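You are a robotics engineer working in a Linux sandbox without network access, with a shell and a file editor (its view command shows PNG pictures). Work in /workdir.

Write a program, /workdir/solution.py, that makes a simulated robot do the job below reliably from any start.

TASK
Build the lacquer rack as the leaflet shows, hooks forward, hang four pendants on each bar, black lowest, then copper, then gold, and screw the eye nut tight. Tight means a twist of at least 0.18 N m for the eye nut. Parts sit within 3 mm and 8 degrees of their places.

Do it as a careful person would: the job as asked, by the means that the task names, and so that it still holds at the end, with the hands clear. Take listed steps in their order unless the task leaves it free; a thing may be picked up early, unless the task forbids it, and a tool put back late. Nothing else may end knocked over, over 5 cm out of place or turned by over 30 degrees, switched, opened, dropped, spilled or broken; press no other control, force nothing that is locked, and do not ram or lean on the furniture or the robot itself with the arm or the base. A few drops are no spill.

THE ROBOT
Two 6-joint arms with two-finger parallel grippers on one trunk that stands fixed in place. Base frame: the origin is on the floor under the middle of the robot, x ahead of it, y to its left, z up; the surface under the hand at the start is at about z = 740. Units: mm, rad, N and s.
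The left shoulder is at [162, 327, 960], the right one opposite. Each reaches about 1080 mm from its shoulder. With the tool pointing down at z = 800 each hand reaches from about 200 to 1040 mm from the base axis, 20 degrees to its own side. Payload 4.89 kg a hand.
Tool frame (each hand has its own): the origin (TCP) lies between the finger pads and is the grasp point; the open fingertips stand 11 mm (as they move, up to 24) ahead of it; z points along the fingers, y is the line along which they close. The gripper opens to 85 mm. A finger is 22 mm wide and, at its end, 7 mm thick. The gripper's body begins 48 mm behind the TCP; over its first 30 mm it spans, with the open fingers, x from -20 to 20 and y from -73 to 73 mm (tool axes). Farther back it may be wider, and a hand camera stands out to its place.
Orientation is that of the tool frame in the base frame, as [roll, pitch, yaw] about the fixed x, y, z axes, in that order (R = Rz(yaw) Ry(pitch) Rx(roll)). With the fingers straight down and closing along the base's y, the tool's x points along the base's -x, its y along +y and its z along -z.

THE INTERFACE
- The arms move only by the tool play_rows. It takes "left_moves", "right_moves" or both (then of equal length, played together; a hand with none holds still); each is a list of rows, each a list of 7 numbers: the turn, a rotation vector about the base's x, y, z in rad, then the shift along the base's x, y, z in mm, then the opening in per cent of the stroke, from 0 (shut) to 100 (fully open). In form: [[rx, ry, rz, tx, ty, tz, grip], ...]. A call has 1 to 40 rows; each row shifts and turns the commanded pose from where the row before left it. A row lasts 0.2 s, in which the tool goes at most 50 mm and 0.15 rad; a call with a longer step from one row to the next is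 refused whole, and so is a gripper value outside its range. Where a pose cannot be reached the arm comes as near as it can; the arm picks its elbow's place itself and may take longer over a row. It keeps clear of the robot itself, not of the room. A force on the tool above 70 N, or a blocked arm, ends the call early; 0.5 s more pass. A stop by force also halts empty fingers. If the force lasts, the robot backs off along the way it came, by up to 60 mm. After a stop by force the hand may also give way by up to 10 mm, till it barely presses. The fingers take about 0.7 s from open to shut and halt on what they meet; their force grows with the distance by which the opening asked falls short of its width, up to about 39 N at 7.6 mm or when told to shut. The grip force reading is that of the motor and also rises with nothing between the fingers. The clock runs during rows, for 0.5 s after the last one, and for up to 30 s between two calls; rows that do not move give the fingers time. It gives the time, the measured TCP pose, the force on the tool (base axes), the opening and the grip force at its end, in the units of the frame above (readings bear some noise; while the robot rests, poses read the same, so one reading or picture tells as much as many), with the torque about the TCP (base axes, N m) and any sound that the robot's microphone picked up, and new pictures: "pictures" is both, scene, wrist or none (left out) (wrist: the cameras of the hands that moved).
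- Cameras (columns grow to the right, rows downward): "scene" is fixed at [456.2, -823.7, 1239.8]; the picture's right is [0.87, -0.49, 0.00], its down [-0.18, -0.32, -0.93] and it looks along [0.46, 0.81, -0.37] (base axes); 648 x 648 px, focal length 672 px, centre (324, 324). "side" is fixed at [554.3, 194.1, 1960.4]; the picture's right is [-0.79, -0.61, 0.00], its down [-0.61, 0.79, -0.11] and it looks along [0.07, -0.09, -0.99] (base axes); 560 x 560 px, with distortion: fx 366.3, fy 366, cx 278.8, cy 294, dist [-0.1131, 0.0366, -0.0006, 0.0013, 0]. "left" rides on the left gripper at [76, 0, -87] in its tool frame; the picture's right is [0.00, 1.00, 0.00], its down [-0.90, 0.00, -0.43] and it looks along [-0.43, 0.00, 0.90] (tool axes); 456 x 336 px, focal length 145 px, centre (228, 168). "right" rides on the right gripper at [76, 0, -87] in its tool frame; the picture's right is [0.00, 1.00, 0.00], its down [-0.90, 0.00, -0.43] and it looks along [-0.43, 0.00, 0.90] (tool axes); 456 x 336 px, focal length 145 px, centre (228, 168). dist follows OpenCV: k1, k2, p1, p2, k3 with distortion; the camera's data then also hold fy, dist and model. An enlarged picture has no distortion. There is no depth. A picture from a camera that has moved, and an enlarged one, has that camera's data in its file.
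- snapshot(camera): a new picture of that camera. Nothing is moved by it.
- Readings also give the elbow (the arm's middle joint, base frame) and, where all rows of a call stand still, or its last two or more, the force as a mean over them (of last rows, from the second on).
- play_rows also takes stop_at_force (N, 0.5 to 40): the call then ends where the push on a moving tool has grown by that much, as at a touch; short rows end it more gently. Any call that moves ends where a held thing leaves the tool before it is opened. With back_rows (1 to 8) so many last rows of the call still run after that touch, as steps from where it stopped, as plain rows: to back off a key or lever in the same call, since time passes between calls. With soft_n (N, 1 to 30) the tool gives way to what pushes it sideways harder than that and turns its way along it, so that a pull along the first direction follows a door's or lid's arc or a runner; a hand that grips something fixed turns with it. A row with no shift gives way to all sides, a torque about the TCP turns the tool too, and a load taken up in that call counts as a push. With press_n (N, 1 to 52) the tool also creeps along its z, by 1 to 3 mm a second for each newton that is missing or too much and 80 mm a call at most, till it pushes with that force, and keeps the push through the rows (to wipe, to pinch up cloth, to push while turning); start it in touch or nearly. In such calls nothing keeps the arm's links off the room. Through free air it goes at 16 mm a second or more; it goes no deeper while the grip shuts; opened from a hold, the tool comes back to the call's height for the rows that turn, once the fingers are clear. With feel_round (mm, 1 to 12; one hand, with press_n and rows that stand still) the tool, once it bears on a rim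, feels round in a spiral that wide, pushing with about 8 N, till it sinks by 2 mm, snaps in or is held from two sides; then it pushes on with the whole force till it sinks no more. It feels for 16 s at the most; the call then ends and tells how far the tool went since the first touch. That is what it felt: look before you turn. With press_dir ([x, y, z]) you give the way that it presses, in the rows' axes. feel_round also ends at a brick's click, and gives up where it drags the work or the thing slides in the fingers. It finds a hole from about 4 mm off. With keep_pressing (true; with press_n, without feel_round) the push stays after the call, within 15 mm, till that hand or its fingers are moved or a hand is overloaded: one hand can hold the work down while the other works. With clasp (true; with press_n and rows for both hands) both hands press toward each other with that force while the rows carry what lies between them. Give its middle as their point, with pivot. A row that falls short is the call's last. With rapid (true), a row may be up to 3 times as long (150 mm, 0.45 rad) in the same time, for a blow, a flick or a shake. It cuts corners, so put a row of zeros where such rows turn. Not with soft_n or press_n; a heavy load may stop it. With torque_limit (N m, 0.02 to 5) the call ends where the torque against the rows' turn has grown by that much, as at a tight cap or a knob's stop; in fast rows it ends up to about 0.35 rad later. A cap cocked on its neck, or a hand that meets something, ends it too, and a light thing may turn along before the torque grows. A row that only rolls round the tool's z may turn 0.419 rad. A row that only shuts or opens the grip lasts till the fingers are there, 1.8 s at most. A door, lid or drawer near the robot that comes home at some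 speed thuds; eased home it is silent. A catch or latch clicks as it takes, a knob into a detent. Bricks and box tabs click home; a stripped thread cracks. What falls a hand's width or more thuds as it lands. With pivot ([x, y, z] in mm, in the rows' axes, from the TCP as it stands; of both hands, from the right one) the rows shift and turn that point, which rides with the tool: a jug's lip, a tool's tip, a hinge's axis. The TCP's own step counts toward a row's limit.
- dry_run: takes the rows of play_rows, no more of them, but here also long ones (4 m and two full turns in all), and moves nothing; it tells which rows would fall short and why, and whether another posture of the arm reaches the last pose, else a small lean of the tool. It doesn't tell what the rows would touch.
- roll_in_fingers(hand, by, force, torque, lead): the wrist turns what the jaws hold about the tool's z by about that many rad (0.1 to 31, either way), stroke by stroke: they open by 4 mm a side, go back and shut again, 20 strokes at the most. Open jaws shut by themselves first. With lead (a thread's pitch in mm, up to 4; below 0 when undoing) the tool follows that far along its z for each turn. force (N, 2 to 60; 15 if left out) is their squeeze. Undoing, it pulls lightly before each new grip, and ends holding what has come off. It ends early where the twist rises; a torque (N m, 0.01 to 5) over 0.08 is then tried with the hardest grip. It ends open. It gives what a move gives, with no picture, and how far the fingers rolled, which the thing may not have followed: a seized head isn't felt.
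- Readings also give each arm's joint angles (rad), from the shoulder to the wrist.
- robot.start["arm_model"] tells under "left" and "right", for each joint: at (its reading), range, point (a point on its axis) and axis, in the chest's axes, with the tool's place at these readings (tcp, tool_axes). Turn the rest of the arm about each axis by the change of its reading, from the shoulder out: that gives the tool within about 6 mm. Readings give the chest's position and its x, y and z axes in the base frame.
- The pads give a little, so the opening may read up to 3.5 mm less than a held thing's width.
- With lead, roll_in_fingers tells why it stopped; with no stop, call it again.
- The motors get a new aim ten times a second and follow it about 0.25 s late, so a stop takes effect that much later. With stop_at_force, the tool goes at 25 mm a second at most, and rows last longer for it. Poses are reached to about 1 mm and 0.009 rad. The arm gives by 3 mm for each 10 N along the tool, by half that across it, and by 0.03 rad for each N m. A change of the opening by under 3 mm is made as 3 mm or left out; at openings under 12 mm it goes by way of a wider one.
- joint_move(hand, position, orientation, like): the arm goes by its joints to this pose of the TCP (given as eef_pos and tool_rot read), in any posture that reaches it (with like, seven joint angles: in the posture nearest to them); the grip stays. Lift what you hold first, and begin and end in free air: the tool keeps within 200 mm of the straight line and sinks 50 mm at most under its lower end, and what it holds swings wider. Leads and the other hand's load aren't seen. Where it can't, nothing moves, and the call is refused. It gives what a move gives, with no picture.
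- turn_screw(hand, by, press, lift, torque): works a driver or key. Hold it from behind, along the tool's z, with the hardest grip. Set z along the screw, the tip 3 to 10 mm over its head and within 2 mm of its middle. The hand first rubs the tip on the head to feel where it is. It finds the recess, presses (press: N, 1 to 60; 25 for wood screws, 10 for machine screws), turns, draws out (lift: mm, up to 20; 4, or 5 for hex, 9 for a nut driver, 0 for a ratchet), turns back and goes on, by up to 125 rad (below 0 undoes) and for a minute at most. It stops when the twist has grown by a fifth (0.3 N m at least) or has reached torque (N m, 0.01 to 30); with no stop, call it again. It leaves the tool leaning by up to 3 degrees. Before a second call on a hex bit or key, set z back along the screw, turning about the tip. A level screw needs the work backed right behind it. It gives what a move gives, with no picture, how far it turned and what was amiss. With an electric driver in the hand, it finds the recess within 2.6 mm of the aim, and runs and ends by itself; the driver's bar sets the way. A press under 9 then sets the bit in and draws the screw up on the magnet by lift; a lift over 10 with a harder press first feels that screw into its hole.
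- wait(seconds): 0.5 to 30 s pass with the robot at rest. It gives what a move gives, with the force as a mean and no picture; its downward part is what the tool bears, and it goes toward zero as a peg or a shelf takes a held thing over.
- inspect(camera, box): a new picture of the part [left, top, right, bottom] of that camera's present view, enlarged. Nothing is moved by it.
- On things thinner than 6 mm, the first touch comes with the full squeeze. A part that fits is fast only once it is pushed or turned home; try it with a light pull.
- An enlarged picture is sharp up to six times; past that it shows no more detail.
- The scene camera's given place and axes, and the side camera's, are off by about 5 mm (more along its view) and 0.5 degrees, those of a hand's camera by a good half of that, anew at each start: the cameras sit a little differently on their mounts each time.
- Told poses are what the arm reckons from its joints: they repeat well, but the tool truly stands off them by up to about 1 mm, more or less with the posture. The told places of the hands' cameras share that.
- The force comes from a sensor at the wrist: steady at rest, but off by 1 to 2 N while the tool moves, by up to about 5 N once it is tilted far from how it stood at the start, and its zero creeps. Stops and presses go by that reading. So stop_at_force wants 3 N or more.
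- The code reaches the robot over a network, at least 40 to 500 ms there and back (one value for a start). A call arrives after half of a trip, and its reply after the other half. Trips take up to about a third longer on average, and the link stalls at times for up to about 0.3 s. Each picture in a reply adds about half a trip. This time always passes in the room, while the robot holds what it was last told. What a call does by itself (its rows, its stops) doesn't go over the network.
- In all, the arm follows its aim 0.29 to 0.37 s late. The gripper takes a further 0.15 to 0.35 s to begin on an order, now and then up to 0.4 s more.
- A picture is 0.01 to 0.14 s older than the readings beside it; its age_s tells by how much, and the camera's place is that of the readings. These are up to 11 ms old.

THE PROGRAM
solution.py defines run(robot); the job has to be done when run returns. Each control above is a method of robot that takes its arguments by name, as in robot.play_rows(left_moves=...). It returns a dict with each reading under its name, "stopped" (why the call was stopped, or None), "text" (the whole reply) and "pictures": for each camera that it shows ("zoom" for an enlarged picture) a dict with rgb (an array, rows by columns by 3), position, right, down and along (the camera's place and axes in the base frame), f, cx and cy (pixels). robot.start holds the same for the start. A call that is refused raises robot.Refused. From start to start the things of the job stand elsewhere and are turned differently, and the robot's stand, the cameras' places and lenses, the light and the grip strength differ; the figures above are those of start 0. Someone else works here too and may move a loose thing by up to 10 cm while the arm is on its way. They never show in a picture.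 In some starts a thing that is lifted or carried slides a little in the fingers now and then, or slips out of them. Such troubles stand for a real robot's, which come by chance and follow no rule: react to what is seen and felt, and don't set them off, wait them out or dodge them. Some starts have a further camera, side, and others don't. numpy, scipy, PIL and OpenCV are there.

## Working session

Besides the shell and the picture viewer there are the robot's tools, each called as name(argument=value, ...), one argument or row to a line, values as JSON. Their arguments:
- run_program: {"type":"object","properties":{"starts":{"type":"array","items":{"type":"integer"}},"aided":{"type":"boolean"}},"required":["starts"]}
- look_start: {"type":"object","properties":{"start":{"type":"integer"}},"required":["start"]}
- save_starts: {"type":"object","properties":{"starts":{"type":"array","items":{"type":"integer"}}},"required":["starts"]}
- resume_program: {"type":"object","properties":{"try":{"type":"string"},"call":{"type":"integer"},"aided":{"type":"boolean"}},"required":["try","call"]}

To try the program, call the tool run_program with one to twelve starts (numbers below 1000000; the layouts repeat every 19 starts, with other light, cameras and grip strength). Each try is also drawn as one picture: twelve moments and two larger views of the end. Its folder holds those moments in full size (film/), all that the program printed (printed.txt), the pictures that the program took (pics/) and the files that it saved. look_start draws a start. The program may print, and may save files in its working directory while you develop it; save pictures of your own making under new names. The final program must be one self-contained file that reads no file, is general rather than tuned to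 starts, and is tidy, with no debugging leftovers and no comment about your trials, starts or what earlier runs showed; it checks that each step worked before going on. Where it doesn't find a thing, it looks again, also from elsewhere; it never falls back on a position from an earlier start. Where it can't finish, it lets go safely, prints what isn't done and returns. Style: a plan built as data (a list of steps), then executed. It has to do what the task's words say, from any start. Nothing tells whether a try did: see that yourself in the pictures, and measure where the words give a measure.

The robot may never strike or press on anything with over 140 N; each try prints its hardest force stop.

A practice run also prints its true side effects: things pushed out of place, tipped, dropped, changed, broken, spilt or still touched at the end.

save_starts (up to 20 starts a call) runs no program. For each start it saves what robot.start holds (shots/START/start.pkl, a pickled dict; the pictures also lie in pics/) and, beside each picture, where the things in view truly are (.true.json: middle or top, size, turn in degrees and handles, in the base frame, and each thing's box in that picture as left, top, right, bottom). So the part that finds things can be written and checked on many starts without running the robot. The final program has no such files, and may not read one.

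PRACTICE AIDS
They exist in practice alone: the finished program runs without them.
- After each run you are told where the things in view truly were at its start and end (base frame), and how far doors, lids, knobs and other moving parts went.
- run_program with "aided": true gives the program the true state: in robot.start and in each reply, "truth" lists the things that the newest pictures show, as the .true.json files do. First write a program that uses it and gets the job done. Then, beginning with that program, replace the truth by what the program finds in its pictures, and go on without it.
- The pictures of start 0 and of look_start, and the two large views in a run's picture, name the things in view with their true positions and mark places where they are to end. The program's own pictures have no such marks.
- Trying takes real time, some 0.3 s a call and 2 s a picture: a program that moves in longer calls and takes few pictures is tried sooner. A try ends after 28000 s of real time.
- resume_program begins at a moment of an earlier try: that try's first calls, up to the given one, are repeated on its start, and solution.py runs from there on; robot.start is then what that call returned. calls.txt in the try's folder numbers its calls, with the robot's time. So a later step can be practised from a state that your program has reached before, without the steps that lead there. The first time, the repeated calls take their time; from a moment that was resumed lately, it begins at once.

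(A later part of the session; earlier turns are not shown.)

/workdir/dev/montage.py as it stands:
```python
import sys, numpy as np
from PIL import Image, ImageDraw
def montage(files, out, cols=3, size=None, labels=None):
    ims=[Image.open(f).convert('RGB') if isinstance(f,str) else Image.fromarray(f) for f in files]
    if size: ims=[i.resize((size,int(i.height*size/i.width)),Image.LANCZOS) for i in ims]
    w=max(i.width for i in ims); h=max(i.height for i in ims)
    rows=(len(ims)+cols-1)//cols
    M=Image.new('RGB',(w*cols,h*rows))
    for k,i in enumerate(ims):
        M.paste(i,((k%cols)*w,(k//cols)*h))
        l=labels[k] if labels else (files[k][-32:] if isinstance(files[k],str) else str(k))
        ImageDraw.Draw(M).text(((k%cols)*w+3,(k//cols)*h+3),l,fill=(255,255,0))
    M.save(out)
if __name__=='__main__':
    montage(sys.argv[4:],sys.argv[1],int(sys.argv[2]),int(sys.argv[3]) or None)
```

```bash
cd /workdir && cat dev/src/50_world.py dev/src/55_space.py dev/src/60_moves.py
```

```text
# ---------------------------------------------------------------- what is on the bench

KIT = (("foot", "slate", 1), ("bar", "green", 3), ("sleeve", "white", 3), ("nut", "gold", 1),
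       ("pendant", "black", 4), ("pendant", "copper", 4), ("pendant", "gold", 4))
GOOD_MATCH = 0.6
FLOOR, LEVELS = BENCH[::3, ::3], np.arange(0, 330, 3 * CELL)


@dataclass(eq=False)
class Thing:
    kind: str
    colour: str
    pose: Pose
    placed: bool = False   # whether it is a part of the rack by now

    @property
    def shape(self):
        return SHAPES[self.kind]

    @property
    def name(self):
        return f"{self.colour} pendant" if self.kind == "pendant" else self.kind


def overlap(a, b):
    return (np.linalg.norm(a.pose.p - b.pose.p) < 300
            and a.shape.distance(a.pose.inverse() @ (b.pose @ b.shape.skin), 1.0) < -1.0)


def carve(views, things):
    """How high the clutter may stand over each cell of the floor plan.

    It ends where a view sees through to bare wood. It is tall only where the views agree on its colour,
    or where it is broad and reaches out of the pictures."""
    space = FLOOR[:, :, None] + LEVELS[:, None] * Z
    bodies = [thing.pose @ piece.corners for thing in things for piece in thing.shape.pieces]
    solid, seen = np.ones(space.shape[:3], bool), np.zeros(space.shape[:3], int)
    bounds = np.full((*space.shape[:3], 4), -9, np.float32)
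    for view in views:
        clear = np.maximum(view.likeness("wood") > 0.4, view.silhouette(bodies, 4)).astype(np.float32)
        clear = cv2.erode(cv2.medianBlur(clear, 3), np.ones((3, 3), np.uint8))
        hues = cv2.erode(np.dstack([view.tint[..., :2], -view.tint[..., :2]]), np.ones((5, 5), np.uint8))
        pixels, shown = view.shows(space)
        solid[shown] &= sample(clear, pixels[shown]) < 0.5
        bounds[shown] = np.maximum(bounds[shown], sample(hues, pixels[shown]))
        seen += shown
    differ = ((bounds[..., :2] + bounds[..., 2:]).max(-1) > 0.2) & (LEVELS > 110)
    tops = np.logical_and.accumulate(solid, 2) * (LEVELS + LEVELS[1])
    agreed = (tops * ((seen >= 2) & ~differ | (LEVELS <= 110))).max(2)
    unseen = (tops * ~np.logical_or.accumulate(differ, 2)).max(2)
    return np.maximum(agreed, ndimage.grey_opening(unseen, 11, mode="nearest"))


class World:
    """The things of the job, the clutter round them and the free bench between."""

    def __init__(self):
        self.things, self.clutter, self.elbow_room = [], np.zeros((0, 3)), None

    def all(self, kind):
        return [thing for thing in self.things if thing.kind == kind]

    def count(self, kind, colour):
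        return sum(thing.colour == colour for thing in self.all(kind))

    def lacking(self):
        return [f"{colour} {kind}" for kind, colour, count in KIT if self.count(kind, colour) < count]

    def free_round(self, points):
        """How far the bench is free of clutter round each point."""
        return ndimage.map_coordinates(self.elbow_room, ((points - FLOOR[0, 0])[:, :2] / (3 * CELL)).T, order=0)

    def shift_rack(self, pose):
        """Gives the foot a new pose, and all that sits on it too."""
        foot = self.all("foot")[0]
        change = pose @ foot.pose.inverse()
        for thing in self.things:
            if thing.placed or thing is foot:
                thing.pose = change @ thing.pose

    def around(self, thing):
        """The shapes and poses of the things that may hide a thing."""
        return [(other.shape, other.pose) for other in self.things
                if other is not thing and np.linalg.norm(other.pose.p[:2] - thing.pose.p[:2]) < 260]

    def add(self, thing):
        if not any(overlap(other, thing) for other in self.things):
            self.things.append(thing)

    def read(self, views):
        """Finds all that is not a part of the rack yet."""
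        self.things = [thing for thing in self.things if thing.placed]
        rack = [(thing.shape, thing.pose) for thing in self.things]
        wood = ndimage.binary_opening(top_view(views, ["wood"], 0) > 0.5, np.ones((9, 9)))
        area = ndimage.binary_closing(np.logical_or.accumulate(wood, 0), np.ones((1, 61)), border_value=1)
        for stand in search(views, "stocked stand", "brown", area, 4, rack)[:2]:
            if stand.score > GOOD_MATCH:
                self.things.append(Thing("stand", "brown", stand.pose))
                for x in SLOTS:
                    pose = stand.pose @ Pose((x, 0, SLOT_HEIGHT))
                    if colour := pendant_colour(views, pose):
                        self.things.append(Thing("pendant", colour, pose))
        for kind, colour, count in KIT:
            for found in search(views, kind, colour, area, 4 * count, rack) if self.count(kind, colour) < count else ():
                if found.match > GOOD_MATCH and self.count(kind, colour) < count:
                    self.add(Thing(kind, colour, found.pose))
        area = ndimage.binary_erosion(area[::3, ::3], iterations=2, border_value=1)
        heights = carve(views, self.things) * area
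        self.elbow_room = ndimage.distance_transform_edt(area & (heights == 0)) * 3 * CELL
        solid = LEVELS < ndimage.maximum_filter(heights, 2)[..., None]
        cells = np.argwhere(solid & ~ndimage.binary_erosion(solid, border_value=1))
        self.clutter = FLOOR[0, 0] + cells * 3 * CELL - (CELL, CELL, 0)


# ---------------------------------------------------------------- keeping clear

TRAVEL_ROOM = 15.0
BLOCKED = -100.0
ROW_SHIFT, ROW_TURN = 45.0, 0.125


def link_balls(hand, pose):
    """Middles and radii of balls that enclose the arm from the elbow to the gripper, or None out of reach."""
    posture = arm_posture(hand, pose)
    if posture is None:
        return None
    (elbow, forearm, knee, wrist), along = posture[1], pose.R[:, 2]
    rods = [(elbow, forearm, 14, 58), (forearm, knee + 25 * unit(knee - forearm), 7, 52),
            (knee, wrist + 20 * unit(wrist - knee), 6, 52), (wrist - 20 * along, wrist + 70 * along, 5, 48)]
    return (np.vstack([np.linspace(a, b, count) for a, b, count, _ in rods]),
            np.concatenate([np.full(count, radius) for *_, count, radius in rods]))


def chart(hand, pose):
    """A tool pose as place, lean and yaw. Straight lines in these numbers keep the wrist within its range."""
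    axis = np.cross(-Z, pose.R[:, 2])
    lean = unit(axis + 1e-12) * math.atan2(np.linalg.norm(axis), -pose.R[2, 2])
    yaw = heading(-Rotation.from_rotvec(-lean).apply(pose.R[:, 0]))
    posture = arm_posture(hand, pose, slack=0.15)
    unwound = -SIDE[hand] * np.degrees(posture[0][0] - posture[0][5]) if posture else 0.0
    return np.r_[pose.p, lean[:2], np.radians(unwound + wrap(yaw - unwound))]


def unchart(place):
    return Pose(place[:3], Rotation.from_rotvec(np.r_[place[3:5], 0]).as_matrix() @ tool(np.degrees(place[5])))


def rows_between(a, b):
    return max(np.linalg.norm((b - a)[:3]) / ROW_SHIFT, np.linalg.norm((b - a)[3:]) / ROW_TURN)


@dataclass
class Load:
    """A shape that rides with the tool."""
    shape: Shape
    pose: Pose


class Space:
    """What one arm has to keep clear of: the bench, all on it and the other arm."""

    def __init__(self, world, hand, other_pose, without=None):
        balls, radii = link_balls(OTHER[hand], other_pose)
        spokes = np.vstack([np.eye(3), -np.eye(3)])[:, None] * (radii[:, None] + 30)
        clouds = [world.clutter, (balls + spokes).reshape(-1, 3), other_pose @ (1.3 * hand_shape(85).corners)]
        clouds += [thing.pose @ thing.shape.skin for thing in world.things if thing is not without]
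        points = np.vstack(clouds)
        self.hand, self.points = hand, points[np.argsort(points[:, 0])]
        self.tall = cKDTree(thin_out(points[points[:, 2] > TABLE + 30], 8.0))

    def distance(self, shape, pose, limit):
        corners = pose @ shape.corners
        low, high = corners.min(0) - limit, corners.max(0) + limit
        near = self.points[slice(*np.searchsorted(self.points[:, 0], (low[0], high[0])))]
        near = near[(near[:, 1] > low[1]) & (near[:, 1] < high[1]) & (near[:, 2] > low[2]) & (near[:, 2] < high[2])]
        return shape.distance((near - pose.p) @ pose.R, limit)

    def room(self, pose, gap, load=None, limit=TRAVEL_ROOM):
        """How near arm, hand and load come to anything, up to a limit. Fingers and load may come near the bench."""
        links = link_balls(self.hand, pose)
        if links is None:
            return BLOCKED
        (balls, radii), hand = links, hand_shape(round(gap))
        corners, fingers = pose @ hand.corners, hand.corners[:, 2] > -30
        if corners[fingers, 2].min() < TABLE + 0.5:
            return BLOCKED
        trunk = np.vstack([corners, balls[14:] - radii[14:, None] * X])
        room = min(limit, corners[~fingers, 2].min() - TABLE, (balls[:, 2] - radii).min() - TABLE - 10,
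                   (self.tall.query(balls, distance_upper_bound=120)[0] - radii).min() - 8,
                   np.maximum(trunk[:, 0] - TRUNK_FRONT, np.abs(trunk[:, 1]) - TRUNK_SIDE).min())
        room = self.distance(hand, pose, room)
        return self.distance(load.shape, pose @ load.pose, room) if load else room

    def along(self, poses, gap):
        """The least room of the empty hand on the straight stretches through some poses."""
        room = TRAVEL_ROOM
        for a, b in zip(poses, poses[1:]):
            for share in np.linspace(1, 0, int(np.linalg.norm(b.p - a.p) / 25) + 2):
                room = self.room(Pose(a.p + share * (b.p - a.p), a.R), gap, limit=room)
                if room <= 0:
                    return room
        return room

    def route(self, start, goal, gap, load=None, margin=TRAVEL_ROOM):
        """The poses at the corners of the quickest free way to a goal, or None."""
        @functools.lru_cache(maxsize=None)
        def room(place):
            return self.room(unchart(np.array(place)), gap, load, margin)

        @functools.lru_cache(maxsize=None)
        def passable(a, b):
            need = max(min(room(a), room(b)) - 1.5, -3)
            count = int(3 * rows_between(np.array(a), np.array(b))) + 1
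            order = sorted(range(1, count), key=lambda i: -(i & -i))
            return all(room(tuple(np.add(a, np.subtract(b, a) * i / count))) >= need for i in order)

        def free(places):
            return [place for place in map(tuple, places) if room(place) >= margin]

        def exits(place):
            back, home = -unchart(place).R[:, 2], unit((ARM_BASE[self.hand] - place[:3]) * (1, 1, 0))
            rises = [0, 35, 80, 140] + [rise for rise in vec(1030, 1090) - place[2] if rise > 160 or 0 < rise < 70]
            shifts = [rise * Z for rise in rises] + [70 * back, 160 * back, 100 * home + 50 * Z, 200 * home + 120 * Z]
            return free(place + np.r_[shift, 0, 0, 0] for shift in shifts)

        a, b = chart(self.hand, start), chart(self.hand, goal)
        ways_out, ways_in = exits(a), exits(b)
        side = SIDE[self.hand]
        stops = [np.r_[x, side * y, z, (a + b)[3:] / 2] for x in (400, 580, 740) for y in (120, 330) for z in (930, 1070)]
        stops += [np.r_[u[:3] + rise * Z, v[3:]] for u, v in ((a, b), (b, a)) for rise in (35, 90)]
        ways = [[tuple(a), out, *stop, into, tuple(b)] for stop in [()] + [(stop,) for stop in free(stops)]
                for out in ways_out for into in ways_in]
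        ways = [[place for place, last in zip(way, [None] + way) if place != last] for way in ways]
        ways.sort(key=lambda way: sum(rows_between(*np.array(leg)) + 1.5 for leg in zip(way, way[1:])))
        for way in ways:
            if all(passable(*leg) for leg in zip(way, way[1:])):
                return [unchart(np.array(place)) for place in way[1:]]
        return None


# ---------------------------------------------------------------- grips and moves

APPROACH = 75.0
LEAST_ROOM = 3.0
WORK_AREA = box((-50, 105), (-150, 150), (0, 60))   # what the rack needs, in the foot's frame


@dataclass
class Grip:
    pose: Pose       # the tool in the thing's frame
    width: float     # of the thing between the pads, or None where it will turn as the fingers shut
    opening: float   # on the way in and out
    cost: float = 0.0


def grip_at(point, rotation, behind_tips, width, opening, cost=0.0, aside=0.0):
    """A grip that has a point of the thing some way behind the fingertips."""
    in_tool = vec(aside, 0, fingertip(width or 20) - behind_tips)
    return Grip(Pose(point - rotation @ in_tool, rotation), width, opening, cost)


def pinches():
    """Grips from any side on the nut as it lies; across the ring they stay above it."""
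    lying = RESTS["nut"][0].pose
    grips = []
    for yaw, lean, roll in itertools.product(range(0, 360, 15), (0, 25, 42, 52), (0, 180)):
        askew, R = abs(wrap(2 * yaw)) / 2, tool(yaw, lean, roll)
        lowest = max(3 * math.cos(math.radians(lean)) + 8 * math.sin(math.radians(lean)), 9 if lean == 0 else 0)
        point = lying @ vec(0, 0, 5.5)
        point[2] = max(point[2], lowest + (14 if askew > 40 else 3))
        grip = grip_at(point, R, 9 if lean == 0 else 3, None, 46, askew / 10 + lean / 25)
        grips.append(Grip(lying.inverse() @ grip.pose, grip.width, grip.opening, grip.cost))
    return grips


ROLLS = (0, 180)
# For each kind: the grips that can fit it to the rack, then those that can bring it to where the former work.
GRIPS = {
    "foot": [[grip_at((0, 0, 180), tool(yaw, lean, roll), 4, 16 if yaw % 180 == 0 else 8, 36, lean / 5 + 4 * (yaw % 180 == 0))
              for yaw in (90, -90, 0, 180) for lean in (0, 14, 26) for roll in ROLLS]],
    "sleeve": [[grip_at((0, 0, 36), tool(0, lean, roll), 10, 26, 42, cost) for lean, roll, cost in ((40, 0, 0), (48, 0, 2), (54, 180, 4))],
               [grip_at((0, 0, 36), tool(0, lean, roll), 6, 26, 38, lean / 20) for lean in (0, 20, 40, 54) for roll in ROLLS]],
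    "bar": [[grip_at((0, 0, 14.5), tool(yaw, 40), 6.5, 22, 38) for yaw in (90, -90)],
            [grip_at((0, 0, 12), tool(yaw, lean, roll), 4.5 if lean else 9, 22, 36, lean / 20)
             for yaw in (90, -90) for lean in (0, 20, 40) for roll in ROLLS] +
            [grip_at((18, y, 9.5), tool(180, lean), 0, 5, 21, 5 + abs(lean - 35) / 4) for y in HOOKS[::2] for lean in (25, 35, 42)]],
    "pendant": [[grip_at((0, 0, 0), tool(180, 15), 4.5, 50, 60, aside=-6)]],
    "nut": [[grip_at((0, 0, 4.5), tool(90), 0, 26, 44)],
            [grip_at((0, 0, 5), tool(0, 65.6, 180), 4, 26, 46), grip_at((0, 0, 5), tool(0, 56.6), 4, 26, 46, 2)] +
            [grip_at((0, 0, 4 + lean / 6), tool(90, lean, roll), 0, 26, 44, lean / 20) for lean in (0, 20, 40) for roll in ROLLS],
            pinches()],
}
SPINS = [Pose(R=turn(Z, yaw)) for yaw in range(0, 360, 15)]
# The turns that leave a kind of thing looking the same.
TWINS = {"foot": SPINS[:1], "bar": SPINS[:1], "pendant": SPINS[::12], "nut": SPINS[::12],
         "sleeve": SPINS + [Pose(SLEEVE_LENGTH * Z, turn(X, 180)) @ spin for spin in SPINS]}
LIFT = {"pendant": 55.0, "foot": 35.0}
ALMOST_UPRIGHT = Pose(R=turn(Y, 13))


def backed(pose, distance):
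    return pose + -distance * pose.R[:, 2]


def way_in(kind, seat):
    """The poses through which a thing comes to its seat in the rack."""
    if kind == "pendant":
        hole = ((75, 15), (44, 14.5), (33, 13), (21, 4), (20.5, -2.5))
        return [seat @ Pose(vec(forward, 0, height - EYE_HEIGHT) - HUNG) for forward, height in hole]
    return [seat + (35 if kind == "foot" else TABLE + STUD_TOP + 4 - seat.p[2]) * Z, seat]


def way_out(kind, pose):
    """Where the hand goes when it has let go of a thing in the rack."""
    if kind == "pendant":
        return pose + (20 * Z - 50 * unit(pose.R[:, 2] * (1, 1, 0)))
    return backed(pose, APPROACH)


@dataclass
class Move:
    thing: Thing
    hand: str
    grip: Grip
    twin: Pose           # the turn of the thing's frame that the grip refers to
    score: float
    target: Pose = None  # where the thing is to go
    final: bool = False  # whether that is its seat in the rack


def strain(hand, pose):
    """A cost for postures near the arm's limits."""
    joints = arm_posture(hand, pose)[0]
    return 3 * ramp(np.minimum(joints - JOINT_LOW, JOINT_HIGH - joints), 0.5, 0).max()


class Planner:
    """Chooses hand, grip and target for one thing."""

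    def __init__(self, world, thing, hand_poses):
        self.world, self.thing, self.kind = world, thing, thing.kind
        self.spaces = {hand: Space(world, hand, hand_poses[OTHER[hand]], thing) for hand in HANDS}

    def pick_room(self, hand, grip, pose):
        """The room for gripping the thing at a pose, or for leaving it there."""
        at, space = pose @ grip.pose, self.spaces[hand]
        if at.R[2, 2] > -0.5:
            return BLOCKED
        room = space.room(at, grip.width or 20)
        if room >= LEAST_ROOM:
            room = min(room, space.along([backed(at, APPROACH), at], grip.opening))
        if room >= LEAST_ROOM:
            room = space.room(at + LIFT.get(self.kind, 20) * Z, grip.width or 20, limit=room)
        return room

    def picks(self, grips, pose):
        for hand, grip, twin in itertools.product(HANDS, grips, TWINS[self.kind]):
            room = self.pick_room(hand, grip, pose @ twin)
            if room >= LEAST_ROOM:
                score = min(room, 12) - grip.cost - strain(hand, pose @ twin @ grip.pose)
                yield Move(self.thing, hand, grip, twin, score - (SIDE[hand] * pose.p[1] < 0))

    def best_picks(self, grips):
        return sorted(self.picks(grips, self.thing.pose), key=lambda move: -move.score)

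    def seatings(self, hand, grip, seat):
        """Scores and poses of the ways to bring the thing to its seat with a grip."""
        space = self.spaces[hand]
        for twin in SPINS if self.kind in ("sleeve", "nut") else SPINS[:1]:
            poses = [pose @ twin @ grip.pose for pose in way_in(self.kind, seat)]
            room = space.along(poses, grip.width)
            if room >= LEAST_ROOM:
                room = min(room, space.along([way_out(self.kind, poses[-1]), poses[-1]], grip.opening))
            if room >= LEAST_ROOM:
                facing = abs(wrap(np.degrees(chart(hand, poses[0])[5])))
                yield min(room, 12) - max(strain(hand, pose) for pose in poses) - facing / 60, seat @ twin

    def direct(self, seat):
        """The best move that takes the thing from where it is to its seat, or None."""
        moves, seatings = [], {}
        for move in self.best_picks(GRIPS[self.kind][0]):
            key = move.hand, id(move.grip)
            if key not in seatings:
                seatings[key] = max(self.seatings(move.hand, move.grip, seat), key=lambda pair: pair[0], default=None)
                if seatings[key]:
                    score, target = seatings[key]
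                    way = np.linalg.norm((target.p - self.thing.pose.p)[:2])
                    moves.append(replace(move, score=move.score + score - way / 80, target=target, final=True))
        return max(moves, key=lambda move: move.score, default=None)

    def free_places(self, lie, site):
        """Poses on free bench outside the rack's site for the thing as it is turned in `lie`, the nearest first."""
        taken = [thing.pose @ thing.shape.skin for thing in self.world.things if thing is not self.thing]
        taken = np.vstack(taken + [site @ Piece(WORK_AREA).skin(6.0)])
        away = cKDTree(thin_out(taken[:, :2], 5.0)).query(FLOOR[..., :2], distance_upper_bound=100)[0]
        away = np.minimum(away, self.world.elbow_room - 20)
        outline_ = thin_out((self.thing.shape.skin @ lie.T)[:, :2], 10.0)
        middles = FLOOR[::4, ::4][away[::4, ::4] > 30]
        places = []
        for yaw in range(0, 360, 30):
            cells = (middles[:, None, :2] + outline_ @ turn(Z, yaw)[:2, :2].T - FLOOR[0, 0, :2]) / (3 * CELL)
            room = ndimage.map_coordinates(away, np.moveaxis(cells, -1, 0), order=0).min(1)
            cost = np.linalg.norm(middles - self.thing.pose.p, axis=1) + abs(wrap(yaw)) / 3 - 4 * np.minimum(room, 50)
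            places += [(c, Pose(middle, turn(Z, yaw) @ lie)) for c, middle, r in zip(cost, middles, room) if r > 24]
        return [pose for _, pose in sorted(places, key=lambda pair: pair[0])]

    def resting(self, pose, grip):
        """The pose raised or lowered till the thing, or else a finger, comes down on the bench."""
        lowest = min((pose @ self.thing.shape.corners)[:, 2].min(),
                     (pose @ grip.pose @ hand_shape(round(grip.width or 20)).corners)[:, 2].min() - 1)
        return pose + (TABLE - lowest) * Z

    def relocation(self, site, level):
        """A move with grips of a level to a free place where grips of the level before work, or None."""
        stand_up = self.kind == "nut" and level == 1 and self.thing.pose.R[2, 2] < 0.5
        wanted = GRIPS[self.kind][level - 1]
        if self.kind == "bar":
            seat = site @ Pose((0, 0, PLATE_TOP + SLEEVE_LENGTH))
            fits = {(hand, id(grip)) for hand in HANDS for grip in wanted if any(self.seatings(hand, grip, seat))}
        else:
            fits = {(hand, id(grip)) for hand in HANDS for grip in wanted}
        for move in self.best_picks(GRIPS[self.kind][level])[:4]:
            lie = (self.thing.pose @ move.twin).R
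            for place in self.free_places(ALMOST_UPRIGHT.R if stand_up else lie, site)[:1500]:
                target = self.resting(place, move.grip)
                if arm_posture(move.hand, target @ move.grip.pose, slack=-0.2) is None:
                    continue
                rest = flat(*target.p[:2]) if stand_up else target
                onward = (pick for pick in self.picks(wanted, rest) if (pick.hand, id(pick.grip)) in fits)
                if self.pick_room(move.hand, move.grip, target) >= 7 and any(pick.score > 9 for pick in onward):
                    return replace(move, target=target)
        return None
```

```bash
cd /workdir && cat dev/src/70_arm.py dev/src/80_job.py
```

```text
# ---------------------------------------------------------------- the arms in motion

STROKE = 85.0
FINEST_PIXEL = 0.3   # mm; the shapes aren't known any better


class Trouble(Exception):
    """A step didn't go as it should; it is tried again after a new look."""


class Arm:
    """One arm with its gripper and camera."""

    def __init__(self, robot, hand, readings):
        self.robot, self.hand, self.readings = robot, hand, readings
        self.lens = robot.start["pictures"][hand]
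        self.opening, self.mount, self.calibration, self.bench = STROKE, NOMINAL_MOUNT, 0.0, None

    @property
    def pose(self):
        turned_by = Rotation.from_euler("xyz", self.readings[f"{self.hand}_tool_rot"])
        return Pose(self.readings[f"{self.hand}_eef_pos"], turned_by.as_matrix())

    @property
    def gap(self):
        return self.readings[f"{self.hand}_finger_gap"]

    def call(self, control, **arguments):
        """Runs a control of the robot and tells why it stopped, if it did."""
        try:
            reply = getattr(self.robot, control)(**arguments)
        except self.robot.Refused as refusal:
            raise Trouble(f"{control} was refused: {refusal}") from None
        self.readings.update(reply)
        return reply["stopped"]

    def row(self, step=np.zeros(6)):
        return [*map(float, step[3:]), *map(float, step[:3]), min(100.0, 100 * self.opening / STROKE)]

    def rows(self, poses, pace=1.0, pause=True):
        """Rows that lead through poses on straight stretches."""
        rows, here = [], self.pose
        for pose in poses:
            a, b = chart(self.hand, here), chart(self.hand, pose)
            for place in np.linspace(a, b, int(rows_between(a, b) / pace) + 2)[1:]:
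                rows.append(self.row(here.step_to(unchart(place))))
                here = unchart(place)
            rows += [self.row()] * pause
        return rows

    def play(self, rows, **options):
        for first in range(0, len(rows), 40):
            if stopped := self.call("play_rows", **{f"{self.hand}_moves": rows[first:first + 40]}, **options):
                return stopped
        return None

    def go(self, poses, pace=1.0):
        """Moves through free air."""
        stopped = self.play(self.rows(poses, pace))
        if stopped or np.linalg.norm(self.pose.p - poses[-1].p) > 12:
            raise Trouble(f"the {self.hand} hand didn't get there: {stopped or 'out of reach'}")

    def feel(self, poses, force, pace=0.25):
        """Moves gently, up to a touch."""
        return self.play(self.rows(poses, pace, pause=False), stop_at_force=force)

    def set_opening(self, opening):
        self.opening = opening
        self.play([self.row()])

    def enlarge(self, box_):
        return self.robot.inspect(camera=self.hand, box=[int(round(edge)) for edge in box_])["pictures"]["zoom"]

    def view(self, box_):
        return View(self.enlarge(box_), self.pose @ self.mount, self.pose, self.gap, self.bench)

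    def look(self, points, margin=12.0):
        """A view that is enlarged round some points."""
        local = (self.pose @ self.mount).inverse() @ points
        depth = np.maximum(local[:, 2:], 20)
        pixels = np.vstack([(local[:, :2] + side * margin) / depth for side in (-1, 1)])
        pixels = np.clip(pixels * self.lens["f"] + (self.lens["cx"], self.lens["cy"]), 0, PICTURE_SIZE)
        finest = min(6.0, np.median(depth) / FINEST_PIXEL / self.lens["f"])
        size = PICTURE_SIZE * min(1.0, max(1 / finest, *(np.ptp(pixels, axis=0) / PICTURE_SIZE)))
        corner = np.clip((pixels.min(0) + pixels.max(0) - size) / 2, 0, PICTURE_SIZE - size)
        return self.view([*corner, *(corner + size)])

    def calibrate(self):
        """Finds the camera's place on the hand; the fingers must be open."""
        mount, quality = calibrate_mount(self.enlarge((114, 140, 342, 308)))
        if quality > self.calibration:
            self.mount, self.calibration = mount, quality


# ---------------------------------------------------------------- the job

# Places of the right hand (x, y, z, yaw, lean, roll); the left one mirrors them. The first is also where they wait.
LOOKOUTS = ((500, -410, 1050, 0, 0, 0), (510, -160, 1050, 0, 0, 0), (730, -160, 1050, 0, 0, 0),
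            (720, -430, 1050, 0, 0, 0), (880, -430, 1080, 0, 20, -140), (860, -170, 1080, 15, 20, -140))
LOOKOUT_SHIFTS = ((0, 0, 0), (-45, -35, 10), (-20, 25, 25))
TIGHT = 0.28
ARM_SAG = 5.0   # under the foot's weight
TRIES = 7


def lookout(hand, place, shift=(0, 0, 0)):
    x, y, z, yaw, lean, roll = place
    mirror = -SIDE[hand]
    return Pose((vec(x, y, z) + shift) * (1, mirror, 1), tool(mirror * yaw, lean, mirror * roll))


class Job:
    """Carries out the steps of the plan."""

    def __init__(self, robot):
        readings = dict(robot.start)
        self.arms = {hand: Arm(robot, hand, readings) for hand in HANDS}
        self.world, self.site, self.surveys = World(), None, 0
        self.carrying = None   # the move whose thing is in a hand

    # ------------------------------------------------ getting about

    @property
    def foot(self):
        return self.world.all("foot")[0]

    def space(self, hand, without=None):
        return Space(self.world, hand, self.arms[OTHER[hand]].pose, without)

    def planner(self, thing):
        return Planner(self.world, thing, {hand: lookout(hand, LOOKOUTS[0]) for hand in HANDS})

    def travel(self, arm, goal, opening=None, first=(), held=None):
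        """Takes a free way to a pose, after some fixed first poses; `held` is the carried thing's pose in the tool."""
        thing = self.carrying.thing if held else None
        heavy = bool(thing) and thing.kind == "foot"
        gap = arm.gap if opening is None else opening
        way = self.space(arm.hand, thing).route((arm.pose, *first)[-1], goal, gap, held and Load(thing.shape, held),
                                                TRAVEL_ROOM + 12 * heavy)
        if way is None:
            raise Trouble(f"there is no free way for the {arm.hand} hand")
        if opening is not None:
            arm.opening = opening
        arm.go([*first, *way], 0.5 if heavy else 1.0)

    def park(self, hand):
        arm, home = self.arms[hand], lookout(hand, LOOKOUTS[0])
        if np.linalg.norm(arm.pose.p - home.p) > 15:
            self.travel(arm, home)

    def move_both(self, poses):
        rows = {hand: self.arms[hand].rows([poses[hand]]) for hand in HANDS}
        length = max(map(len, rows.values()))
        moves = {f"{hand}_moves": rows[hand] + [self.arms[hand].row()] * (length - len(rows[hand])) for hand in HANDS}
        if stopped := self.arms["left"].call("play_rows", **moves):
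            raise Trouble(f"the hands didn't get to their lookouts: {stopped}")

    # ------------------------------------------------ looking

    def survey(self):
        """Looks over the whole bench with both hands, from other places each time."""
        shift = LOOKOUT_SHIFTS[self.surveys % len(LOOKOUT_SHIFTS)]
        self.surveys += 1
        views = {hand: [] for hand in HANDS}
        for arm in self.arms.values():
            arm.opening = STROKE
        for place in LOOKOUTS:
            self.move_both({hand: lookout(hand, place, shift) for hand in HANDS})
            for hand, arm in self.arms.items():
                if arm.calibration < 0.75:
                    arm.calibrate()
                views[hand].append(arm.view((85, 0, 370, 210)))
        for place in LOOKOUTS[4], LOOKOUTS[0]:
            self.move_both({hand: lookout(hand, place) for hand in HANDS})
        for hand, arm in self.arms.items():
            arm.bench = bench_colour(views[hand])
            for view in views[hand]:
                view.camera, view.bench = view.hand_pose @ arm.mount, arm.bench
        self.world.read(views["left"] + views["right"])

    def refit(self, thing, views, free, least=0.5):
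        """Measures a thing anew and tells whether it was seen."""
        found = fit(thing.shape, thing.colour, thing.pose, views, free, self.world.around(thing))
        if found.match >= least:
            thing.pose = found.pose
        return found.match >= least

    def see_resting(self, arm, thing, spread=3.0):
        """Measures a thing that rests on the bench or in its slot."""
        size = np.linalg.norm(thing.shape.corners[:, :2], axis=1).max()
        free = freedoms(x=spread, y=spread, rz=min(np.degrees(spread / size), 2 * spread))
        if thing.kind == "pendant":
            free = freedoms(thing.pose.R, x=1.5, y=2, z=0.5, rx=3, ry=2)
        elif thing.kind == "sleeve" and abs(thing.pose.R[2, 2]) > 0.5:
            free = free[:2]
        return self.refit(thing, [arm.look(thing.pose @ thing.shape.corners, 10 + 2 * spread)], free)

    def see_held(self, arm, move, held):
        """Where the thing sits between the fingers now."""
        thing, at = move.thing, arm.pose
        if arm.gap < move.grip.width - 4:
            raise Trouble(f"the {thing.name} has left the fingers")
        thing.pose = at @ held
        free = freedoms(at.R, x=1.5, z=1.5, ry=2.5)
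        if thing.kind in ("nut", "pendant"):
            free = np.vstack([free, freedoms(thing.pose.R, **{"rz" if thing.kind == "nut" else "rx": 3})])
        self.refit(thing, [arm.look(thing.pose @ thing.shape.corners)], free)
        return at.inverse() @ thing.pose

    def see_post(self, arm, thing):
        """How far the post's top stands from where it is believed to be."""
        foot = self.foot.pose
        view = arm.look(foot @ box((-8, 8), (-8, 8), (POST_TOP - 25, STUD_TOP)))
        others = [(other.shape, other.pose) for other in self.world.things if other is thing or other.placed]
        others = [(shape, pose) for shape, pose in others if shape is not SHAPES["foot"]]
        across = unit(np.cross(Z, foot.p - view.camera.p))
        found = fit(SHAPES["post"], "steel", foot, [view], np.array([np.r_[1.5 * across, 0, 0, 0], np.r_[0.7 * Z, 0, 0, 0]]), others)
        return (found.pose.p - foot.p) * (1, 1, 0) * (found.match > 0.35)

    # ------------------------------------------------ picking up and putting down

    def pick(self, move):
        """Grips a thing and gives its pose in the tool frame."""
        arm, thing, grip = self.arms[move.hand], move.thing, move.grip
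        self.park(OTHER[move.hand])
        thing.pose = thing.pose @ move.twin
        self.travel(arm, backed(thing.pose @ grip.pose, APPROACH), grip.opening)
        if not self.see_resting(arm, thing):
            raise Trouble(f"the {thing.name} isn't where it was")
        at = thing.pose @ grip.pose
        arm.feel([backed(at, APPROACH - 25), at], 10)
        if np.linalg.norm(arm.pose.p - at.p) > 2.5:
            raise Trouble(f"something is in the way at the {thing.name}")
        arm.set_opening(0)
        if abs(arm.gap - grip.width) > 3.5 if grip.width else arm.gap < 4:
            arm.set_opening(grip.opening)
            raise Trouble(f"the fingers missed the {thing.name}")
        self.carrying = move
        return grip.pose.inverse()

    def carry(self, move, held, pose):
        arm = self.arms[move.hand]
        self.travel(arm, pose @ held.inverse(), first=[arm.pose + LIFT.get(move.thing.kind, 20) * Z], held=held)

    def let_go(self, move, held):
        arm = self.arms[move.hand]
        move.thing.pose = arm.pose @ held
        arm.set_opening(move.grip.opening)
        self.carrying = None

    def put_down(self, move, held):
        arm, thing = self.arms[move.hand], move.thing
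        at = move.target @ held.inverse()
        self.carry(move, held, move.target + LIFT.get(thing.kind, 20) * Z)
        if thing.kind == "foot":
            arm.go([at + -ARM_SAG * Z], 0.15)
        else:
            arm.feel([at + -1.0 * Z], 5)
            if arm.pose.p[2] > at.p[2] + 5:
                raise Trouble(f"something is under the {thing.name}")
            arm.go([arm.pose + 0.7 * Z])
        self.let_go(move, held)
        arm.go([backed(arm.pose, APPROACH)])
        thing.pose = move.target
        if thing.kind == "nut":
            near = np.linalg.norm((BENCH - move.target.p)[..., :2], axis=-1) < 55
            view = arm.look(move.target.p[None], 60)
            found = [one for one in search([view], "nut", "gold", near, 2, self.world.around(thing)) if one.match > 0.55]
            thing.pose = found[0].pose if found else thing.pose
        elif thing.kind == "foot":
            found = self.measure_rack(8)
        else:
            found = self.see_resting(arm, thing, 4)
        if not found:
            raise Trouble(f"the {thing.name} didn't stay where it was put")

    def measure_rack(self, spread=2.0):
        """Measures the foot and its post from both sides."""
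        foot, whole, close = self.foot, [], []
        for hand in sorted(HANDS, key=lambda hand: np.linalg.norm(self.arms[hand].pose.p - foot.pose.p)):
            arm, top = self.arms[hand], foot.pose @ box((-8, 8), (-8, 8), (POST_TOP - 30, STUD_TOP))
            self.park(OTHER[hand])
            self.travel(arm, backed(Pose(top.mean(0) + 45 * Z, tool(-45 * SIDE[hand], 30)), 70), 60)
            whole.append(arm.look(foot.pose @ foot.shape.corners, 10 + 2 * spread))
            close.append(arm.look(top, 10 + 2 * spread))
        stack = [(thing.shape, thing.pose) for thing in self.world.things if thing.placed and thing is not foot]
        found = fit(foot.shape, foot.colour, foot.pose, whole, freedoms(x=spread, y=spread, rz=spread / 2), stack)
        post = fit(SHAPES["post"], "steel", found.pose, close, freedoms(x=1, y=1), stack)
        if found.match > 0.5:
            self.world.shift_rack(post.pose if post.match > 0.35 else found.pose)
        return found.match > 0.5

    # ------------------------------------------------ fitting things to the rack

    def aim(self, move, held, aside):
        """Brings a thing near the stud and measures both. Gives the tool's poses over the stud and at the seat."""
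        arm = self.arms[move.hand]
        over, seat = way_in(move.thing.kind, move.target)
        self.carry(move, held, over + aside)
        held = self.see_held(arm, move, held)
        shift = self.see_post(arm, move.thing)
        return held, (over + shift) @ held.inverse(), (seat + shift) @ held.inverse()

    def thread(self, move, held):
        """Slides a sleeve or a bar down the post."""
        arm, thing = self.arms[move.hand], move.thing
        aside = self.foot.pose.R @ (-24, 0, 6) if thing.kind == "bar" else 3 * Z
        held, over, seat = self.aim(move, held, aside)
        arm.go([over + 2 * Z], 0.4)
        for _ in range(3):
            arm.feel([over, seat + -3 * Z], 15)
            if arm.pose.p[2] < seat.p[2] + 2.5:
                break
            if arm.pose.p[2] > over.p[2] - 28:
                arm.play([arm.row()] * 5, press_n=10, feel_round=4, press_dir=[0, 0, -1])
            over, seat = arm.pose + -Z, Pose((*arm.pose.p[:2], seat.p[2]), arm.pose.R)
        else:
            raise Trouble(f"the {thing.name} doesn't slide down the post")
        self.let_go(move, held)
        thing.pose, thing.placed = move.target, True
        arm.go([way_out(thing.kind, arm.pose)])
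        self.check_seated(arm, thing, freedoms(move.target.R, x=0.7, y=0.7, z=1.5, rx=0.7, rz=1))

    def hang(self, move, held):
        """Hangs a pendant on its hook."""
        arm, pendant = self.arms[move.hand], move.thing
        bar = min((bar for bar in self.world.all("bar") if bar.placed), key=lambda bar: abs(bar.pose.p[2] - move.target.p[2]))
        hook = Pose(HUNG + min(HOOKS, key=lambda y: np.linalg.norm(bar.pose @ (y * Y) - move.target.p)) * Y)
        self.carry(move, held, way_in("pendant", move.target)[0])
        held = self.see_held(arm, move, held)
        self.refit(bar, [arm.look(bar.pose @ hook @ box((-25, 15), (-90, 90), (10, 26)))], freedoms(bar.pose.R, rx=1, rz=0.7, y=0.5))
        seat = Pose((bar.pose @ hook).p, move.target.R)
        path = [pose @ held.inverse() for pose in way_in("pendant", seat)[1:]]
        arm.feel(path, 8, 0.12)
        if np.linalg.norm(arm.pose.p - path[-1].p) > 5:
            arm.go([pose for pose in path[::-1] if pose.p[2] > arm.pose.p[2]] + [backed(path[0], 30)], 0.2)
            raise Trouble(f"the {pendant.name} doesn't go over its hook")
        self.let_go(move, held)
        pendant.pose, pendant.placed = seat, True
        arm.go([way_out("pendant", arm.pose)], 0.6)
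        self.check_seated(arm, pendant, freedoms(seat.R, x=1.5, y=1.5, z=1.5, rx=2, ry=3, rz=3))

    def screw(self, move, held):
        """Sets the nut on the stud and turns it tight."""
        arm, nut = self.arms[move.hand], move.thing
        held, over, seat = self.aim(move, held, 4 * Z - 16 * (move.target @ held.inverse()).R[:, 0])
        arm.go([over + -2 * Z], 0.3)
        arm.play([arm.row()] * 5, press_n=8, feel_round=4)
        if arm.pose.p[2] > over.p[2] - 7:
            raise Trouble("the nut doesn't find the stud")
        for _ in range(8):
            if stopped := arm.call("roll_in_fingers", hand=move.hand, by=31, lead=1, torque=TIGHT, force=20):
                break
        arm.opening = arm.gap
        height = arm.pose.p[2] - seat.p[2]
        self.let_go(move, held)
        nut.pose, nut.placed = Pose(move.target.p, nut.pose.R), True
        arm.go([backed(arm.pose, APPROACH)])
        if not stopped or "twist" not in stopped or abs(height) > 3:
            raise Trouble(f"the nut isn't tight on the top bar: {stopped}")

    def check_seated(self, arm, thing, free):
        seat = thing.pose
        if not self.refit(thing, [arm.look(seat @ thing.shape.corners)], free, 0.4) or np.linalg.norm(thing.pose.p - seat.p) > 6:
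            thing.placed = False
            raise Trouble(f"the {thing.name} isn't seen in its place")

    # ------------------------------------------------ steps

    def choose_site(self):
        """Where the rack is built: in front of the stands, facing the robot, where both hands reach its top."""
        x, y, _ = np.mean([stand.pose.p for stand in self.world.all("stand")], 0)
        sites = [flat(max(x - 230, 470) + dx, np.clip(y, -130, 130) + dy, 180) for dx in (0, 20) for dy in (0, -30, 30)]
        return max(sites, key=lambda site: min(self.world.free_round(site @ WORK_AREA).min(), 15))

    def bring_nearer(self, things):
        """Moves one of some things to a free place from which it is easier to take."""
        for level in (1, 2):
            for thing in things:
                if level < len(GRIPS[thing.kind]) and (move := self.planner(thing).relocation(self.site, level)):
                    return self.put_down(move, self.pick(move))
        raise Trouble(f"no grip on the {things[0].name} is free")

    def find(self):
        self.survey()
        if lacking := self.world.lacking():
            raise Trouble(f"not found: {', '.join(lacking)}")
        return True

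    def clear_site(self):
        self.site = self.site or self.choose_site()
        area = Shape([WORK_AREA])
        in_the_way = [thing for thing in self.world.things if thing.kind not in ("foot", "stand")
                      and area.distance(self.site.inverse() @ (thing.pose @ thing.shape.skin)) < 3]
        if in_the_way:
            self.bring_nearer(in_the_way)
        return not in_the_way

    def set_foot(self):
        if not self.clear_site():
            return False
        step = self.foot.pose.step_to(self.site)
        if np.linalg.norm(step[:3]) < 30 and abs(step[5]) < 0.1:
            self.foot.placed = True
            return True
        move = self.planner(self.foot).direct(self.site)
        if move is None:
            raise Trouble("no grip on the foot is free")
        self.put_down(move, self.pick(move))
        return False

    def fit_part(self, kind, colour, seat):
        loose = [thing for thing in self.world.all(kind) if thing.colour == colour and not thing.placed]
        if not loose:
            raise Trouble(f"no loose {kind} is in sight")
        moves = [move for thing in loose if (move := self.planner(thing).direct(self.foot.pose @ seat))]
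        if not moves:
            self.bring_nearer(sorted(loose, key=lambda thing: thing.pose.p[0]))
            return False
        move = max(moves, key=lambda move: move.score)
        {"sleeve": self.thread, "bar": self.thread, "pendant": self.hang, "nut": self.screw}[kind](move, self.pick(move))
        return True

    def withdraw(self):
        for hand in HANDS:
            self.park(hand)
        return True

    def recover(self):
        """Empties the hands and looks at everything again."""
        if self.carrying:
            arm = self.arms[self.carrying.hand]
            arm.set_opening(self.carrying.grip.opening)
            self.carrying = None
        self.withdraw()
        self.survey()


@dataclass
class Step:
    what: str
    action: object     # a method of Job; it tells whether the step is done, or has only come nearer
    arguments: tuple = ()


def make_plan():
    plan = [Step("find the parts", Job.find), Step("stand the foot facing forward", Job.set_foot)]
    height = PLATE_TOP
    for tier, colour in enumerate(("black", "copper", "gold"), 1):
        plan.append(Step(f"sleeve {tier}", Job.fit_part, ("sleeve", "white", Pose(height * Z))))
        height += SLEEVE_LENGTH
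        plan.append(Step(f"bar {tier}", Job.fit_part, ("bar", "green", Pose(height * Z))))
        plan += [Step(f"{colour} pendant {number}", Job.fit_part, ("pendant", colour, Pose(HUNG + (0, y, height))))
                 for number, y in enumerate(HOOKS, 1)]
        height += HUB_HEIGHT
    return plan + [Step("eye nut", Job.fit_part, ("nut", "gold", Pose(height * Z))), Step("hands clear", Job.withdraw)]


def carry_out(job, step):
    """Works at a step till it is done, and tells whether it is."""
    troubled = False
    for _ in range(TRIES):
        try:
            if troubled:
                job.recover()
            troubled = False
            if step.action(job, *step.arguments):
                return True
        except Trouble as trouble:
            print(f"{step.what}: {trouble}")
            troubled = True
    return False


def run(robot):
    job, plan = Job(robot), make_plan()
    for number, step in enumerate(plan):
        if not carry_out(job, step):
            print("Not done:", ", ".join(later.what for later in plan[number:]))
            return
    print("The rack is built.")
```

```bash
cd /workdir && cat dev/mock.py dev/common.py dev/x/rec.py dev/recs.py
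```

```text
"""offline planner test with perfect perception: python3 dev/mock.py LAYOUT..."""
exec(open('/workdir/dev/common.py').read())
class Fake:
    class Refused(Exception): pass
    def __init__(s,n):
        s.start=shot(n); s.s=dict(s.start,pictures={},stopped=None); s.P={h:tpose(s.s,h) for h in HANDS}; s.n=0; s.job=None
    def play_rows(s,**kw):
        s.n+=1; s.s['stopped']=None
        for h in HANDS:
            P=s.P[h]; rows=kw.get(h+'_moves',[])
            assert len(rows)<=40
            for r in rows:
                assert np.linalg.norm(r[3:6])<=50 and np.linalg.norm(r[:3])<=.15,r
                P=P.nudged(np.r_[r[3:6],r[:3]])
                if arm_posture(h,P,.1) is None: print('   NO IK',h,P.p.round(),P.R[:,2].round(2))
            if rows:
                g=rows[-1][6]*.85; s.s[h+'_finger_gap']=g if g>0 else (s.move.grip.width or 22); n=len(rows)
            if 'feel_round' in kw and rows: P=P+-9*Z
            s.P[h]=P; s.s[h+'_eef_pos']=P.p.tolist(); s.s[h+'_tool_rot']=Rotation.from_matrix(P.R).as_euler('xyz').tolist()
        s.s['time']+=1.3+.2*n*(2 if 'stop_at_force' in kw else 1); return dict(s.s)
    def roll_in_fingers(s,hand,**kw):
        s.P[hand]=s.P[hand]+-5*Z; s.s[hand+'_eef_pos']=s.P[hand].p.tolist(); s.s['time']+=200; return dict(s.s,stopped='twist')
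def survey(self):
    for p in LOOKOUTS[:1]: self.move_both({h:lookout(h,p) for h in HANDS})
    if self.world.things: raise SystemExit('RESURVEY')
    T,self.world.clutter,self.world.elbow_room=pickle.load(open(f'/workdir/dev/cache/W{S}.pkl','rb'))
    self.world.things=[Thing(k,c,Pose(p,R)) for k,c,p,R in T]
Job.survey=survey
Arm.look=lambda s,*a: type('V',(),dict(camera=s.pose@s.mount))
fit=lambda shape,colour,pose,*a: Fit(pose,1,1,100)
def search(views,kind,*a):
    t=R.move.target
    return [Fit(flat(*t.p[:2],77) if t.R[2,2]>.9 else t,1)]
_pick=Job.pick
def pick(self,move):
    R.move=move; t=move.thing; at=t.pose@move.twin@move.grip.pose; lv=[i for i,L in enumerate(GRIPS[t.kind]) if any(g is move.grip for g in L)][0]
    if VERB or t.kind!='pendant' and (lv or move.score<12): print(f"  {t.name} ({t.pose.p[0]:.0f},{t.pose.p[1]:.0f}) {move.hand[0]} L{lv} w{move.grip.width} lean{angle(at.R[:,2],-Z):.0f}>{heading(at.R[:,2]):.0f} s{move.score:.0f}"+('' if move.final else f" -> ({move.target.p[0]:.0f},{move.target.p[1]:.0f})"),end=';')
    return _pick(self,move)
Job.pick=pick
VERB='-v' in sys.argv
for S in [int(a) for a in sys.argv[1:] if a!='-v']:
    t=time.time(); R=Fake(S); print(f'{S}:',end='')
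    try: run(R)
    except SystemExit as e: print(e)
    print(f'   [{R.n} calls, sim {R.s["time"]:.0f} s, cpu {time.time()-t:.0f} s]',flush=True)
import sys,pickle,json,glob,time; sys.path.insert(0,'/workdir/dev')
import recs
from montage import montage
exec(compile(recs.source(),'src','exec'))
np.set_printoptions(precision=2,suppress=True,linewidth=200)
def tpose(s,h): return Pose(s[h+'_eef_pos'],Rotation.from_euler('xyz',s[h+'_tool_rot']).as_matrix())
def told(p): return Pose(p['position'],np.array([p['right'],p['down'],p['along']]).T)
def truth(start):
    T={}
    for f in glob.glob(f'/workdir/shots/{start%19}/pics/*.true.json'):
        for t in json.load(open(f))['things']: T[(t['name'],tuple(t['centre']))]=t
    return list(T.values())
def tpart(t):
    n=t['name']; c=np.array(t['centre']); R=turn(Z,t['yaw']-90)
    if 'foot' in n: return 'foot',Pose(c-25*R[:,0]-119*Z,R)
    if 'bar' in n: return 'bar',Pose(c-11.5*R[:,0]-8*Z,R)
    if 'sleeve' in n: return 'sleeve',Pose(c-27*Z)
    return n.split()[0],Pose(c,R)
def shot(s): return pickle.load(open(f'/workdir/shots/{s}/start.pkl','rb'))
def survey_views(run,zoom=True):
    P=recs.pics(run); M={}
    for p in P:
        if p['cam'] in HANDS and 280<p['f']<300 and p['cam'] not in M: M[p['cam']]=calibrate_mount(p)[0]
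    V=[]
    for p in P:
        if p['cam'] in HANDS and (200<p['f']<280 if zoom else p['f']<200):
            h=p['cam']; T=tpose(p['state'],h); v=View(p,T@M[h],T,p['state'][h+'_finger_gap']); v.name=h; v.raw=p['rgb']; V.append(v)
    return V
def with_bench(V):
    for h in HANDS:
        b=bench_colour([v for v in V if v.name==h])
        for v in V:
            if v.name==h: v.bench=b
    return V
def draw(v,items,k=2,crop=None):
    im=cv2.resize(getattr(v,'raw',v.rgb.astype('u1')),None,fx=k,fy=k,interpolation=cv2.INTER_CUBIC); U=[]
    for shape,pose,*o in items:
        p,n,c=outline(shape,pose,v,*o); uv=(v.project(p)+.5)*k-.5; U.append(uv)
        for u,cc in zip(uv,c): im[int(round(u[1])),int(round(u[0]))]=(255,0,255) if cc else (0,255,255)
    if crop:
        U=np.vstack(U); m=((U.min(0)+U.max(0))/2 if len(U) else np.array([400,300])).astype(int); x=np.clip(m[0]-crop//2,0,im.shape[1]-crop); y=np.clip(m[1]-crop//2,0,im.shape[0]-crop); im=im[y:y+crop,x:x+crop]
    return im
def cached(s):
    V=[]
    for p,c,h,b,n in pickle.load(open(f'/workdir/dev/cache/V{s}.pkl','rb')):
        v=View(p,Pose(*c),Pose(*h),85,b); v.name=n; v.raw=p['rgb']; V.append(v)
    return V


# ---- dev harness: records every call and reply
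import pickle as _pickle, time as _time, traceback as _tb, zlib as _zlib
def _pack(r):
    r = dict(r)
    if r.get('pictures'):
        r['pictures'] = {k: dict(p, rgb=cv2.imencode('.png', p['rgb'])[1].tobytes()) for k, p in r['pictures'].items()}
    return r
class _Rec:
    def __init__(s, robot):
        s._r = robot; s.start = robot.start; s.Refused = robot.Refused
        s._f = open('rec.pkl', 'wb'); _pickle.dump(('start', {}, _pack(robot.start)), s._f); s.n = 0
    def __getattr__(s, name):
        def call(**kw):
            try:
                r = getattr(s._r, name)(**kw)
            except s.Refused as e:
                _pickle.dump((name, kw, str(e)), s._f); s._f.flush(); raise
            s.n += 1
            _pickle.dump((name, kw, _pack(r)), s._f); s._f.flush()
            return r
        return call
_run = run
def run(robot):
    t = _time.time(); r = _Rec(robot)
    try: _run(r)
    finally: print(f'[{r.n} calls, wall {_time.time()-t:.0f} s, cpu {_time.process_time():.0f} s, began {_time.strftime("%H:%M:%S", _time.gmtime(t))}]')
import pickle,cv2,numpy as np,sys,glob
sys.path.insert(0,'/workdir/dev')
from montage import montage
def unpack(r):
    if isinstance(r,dict) and r.get('pictures'):
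        r=dict(r,pictures={k:dict(p,rgb=cv2.imdecode(np.frombuffer(p['rgb'],'u1'),1)) for k,p in r['pictures'].items()})
    return r
def load(run,raw=False):
    f=open(f'/workdir/runs/{run}/rec.pkl','rb'); out=[]
    while True:
        try: n,kw,r=pickle.load(f)
        except (EOFError,pickle.UnpicklingError): return out
        out.append((n,kw,r if raw else unpack(r)))
def pics(run):
    st={}; out=[]
    for i,(n,kw,r) in enumerate(load(run)):
        if isinstance(r,str): continue
        st.update({k:v for k,v in r.items() if k!='pictures'})
        for k,p in (r.get('pictures') or {}).items(): out.append(dict(p,cam=kw.get('camera',k) if k=='zoom' else k,zoom=k=='zoom',state=dict(st),call=i))
    return out
def source(*nums):
    return ''.join(open(f).read() for f in sorted(glob.glob('/workdir/dev/src/*.py')) if not nums or int(f.split('/')[-1][:2])<=nums[0])
if __name__=='__main__':
    P=pics(sys.argv[1]); idx=eval('list('+sys.argv[2]+')',dict(P=P,Z=[i for i,p in enumerate(P) if p['zoom']]))
    montage([P[i]['rgb'] for i in idx],'/workdir/dev/v/m1.png',int(sys.argv[3]),int(sys.argv[4]) if len(sys.argv)>4 else None,[f"{i} c{P[i]['call']} {P[i]['cam']}" for i in idx])
```

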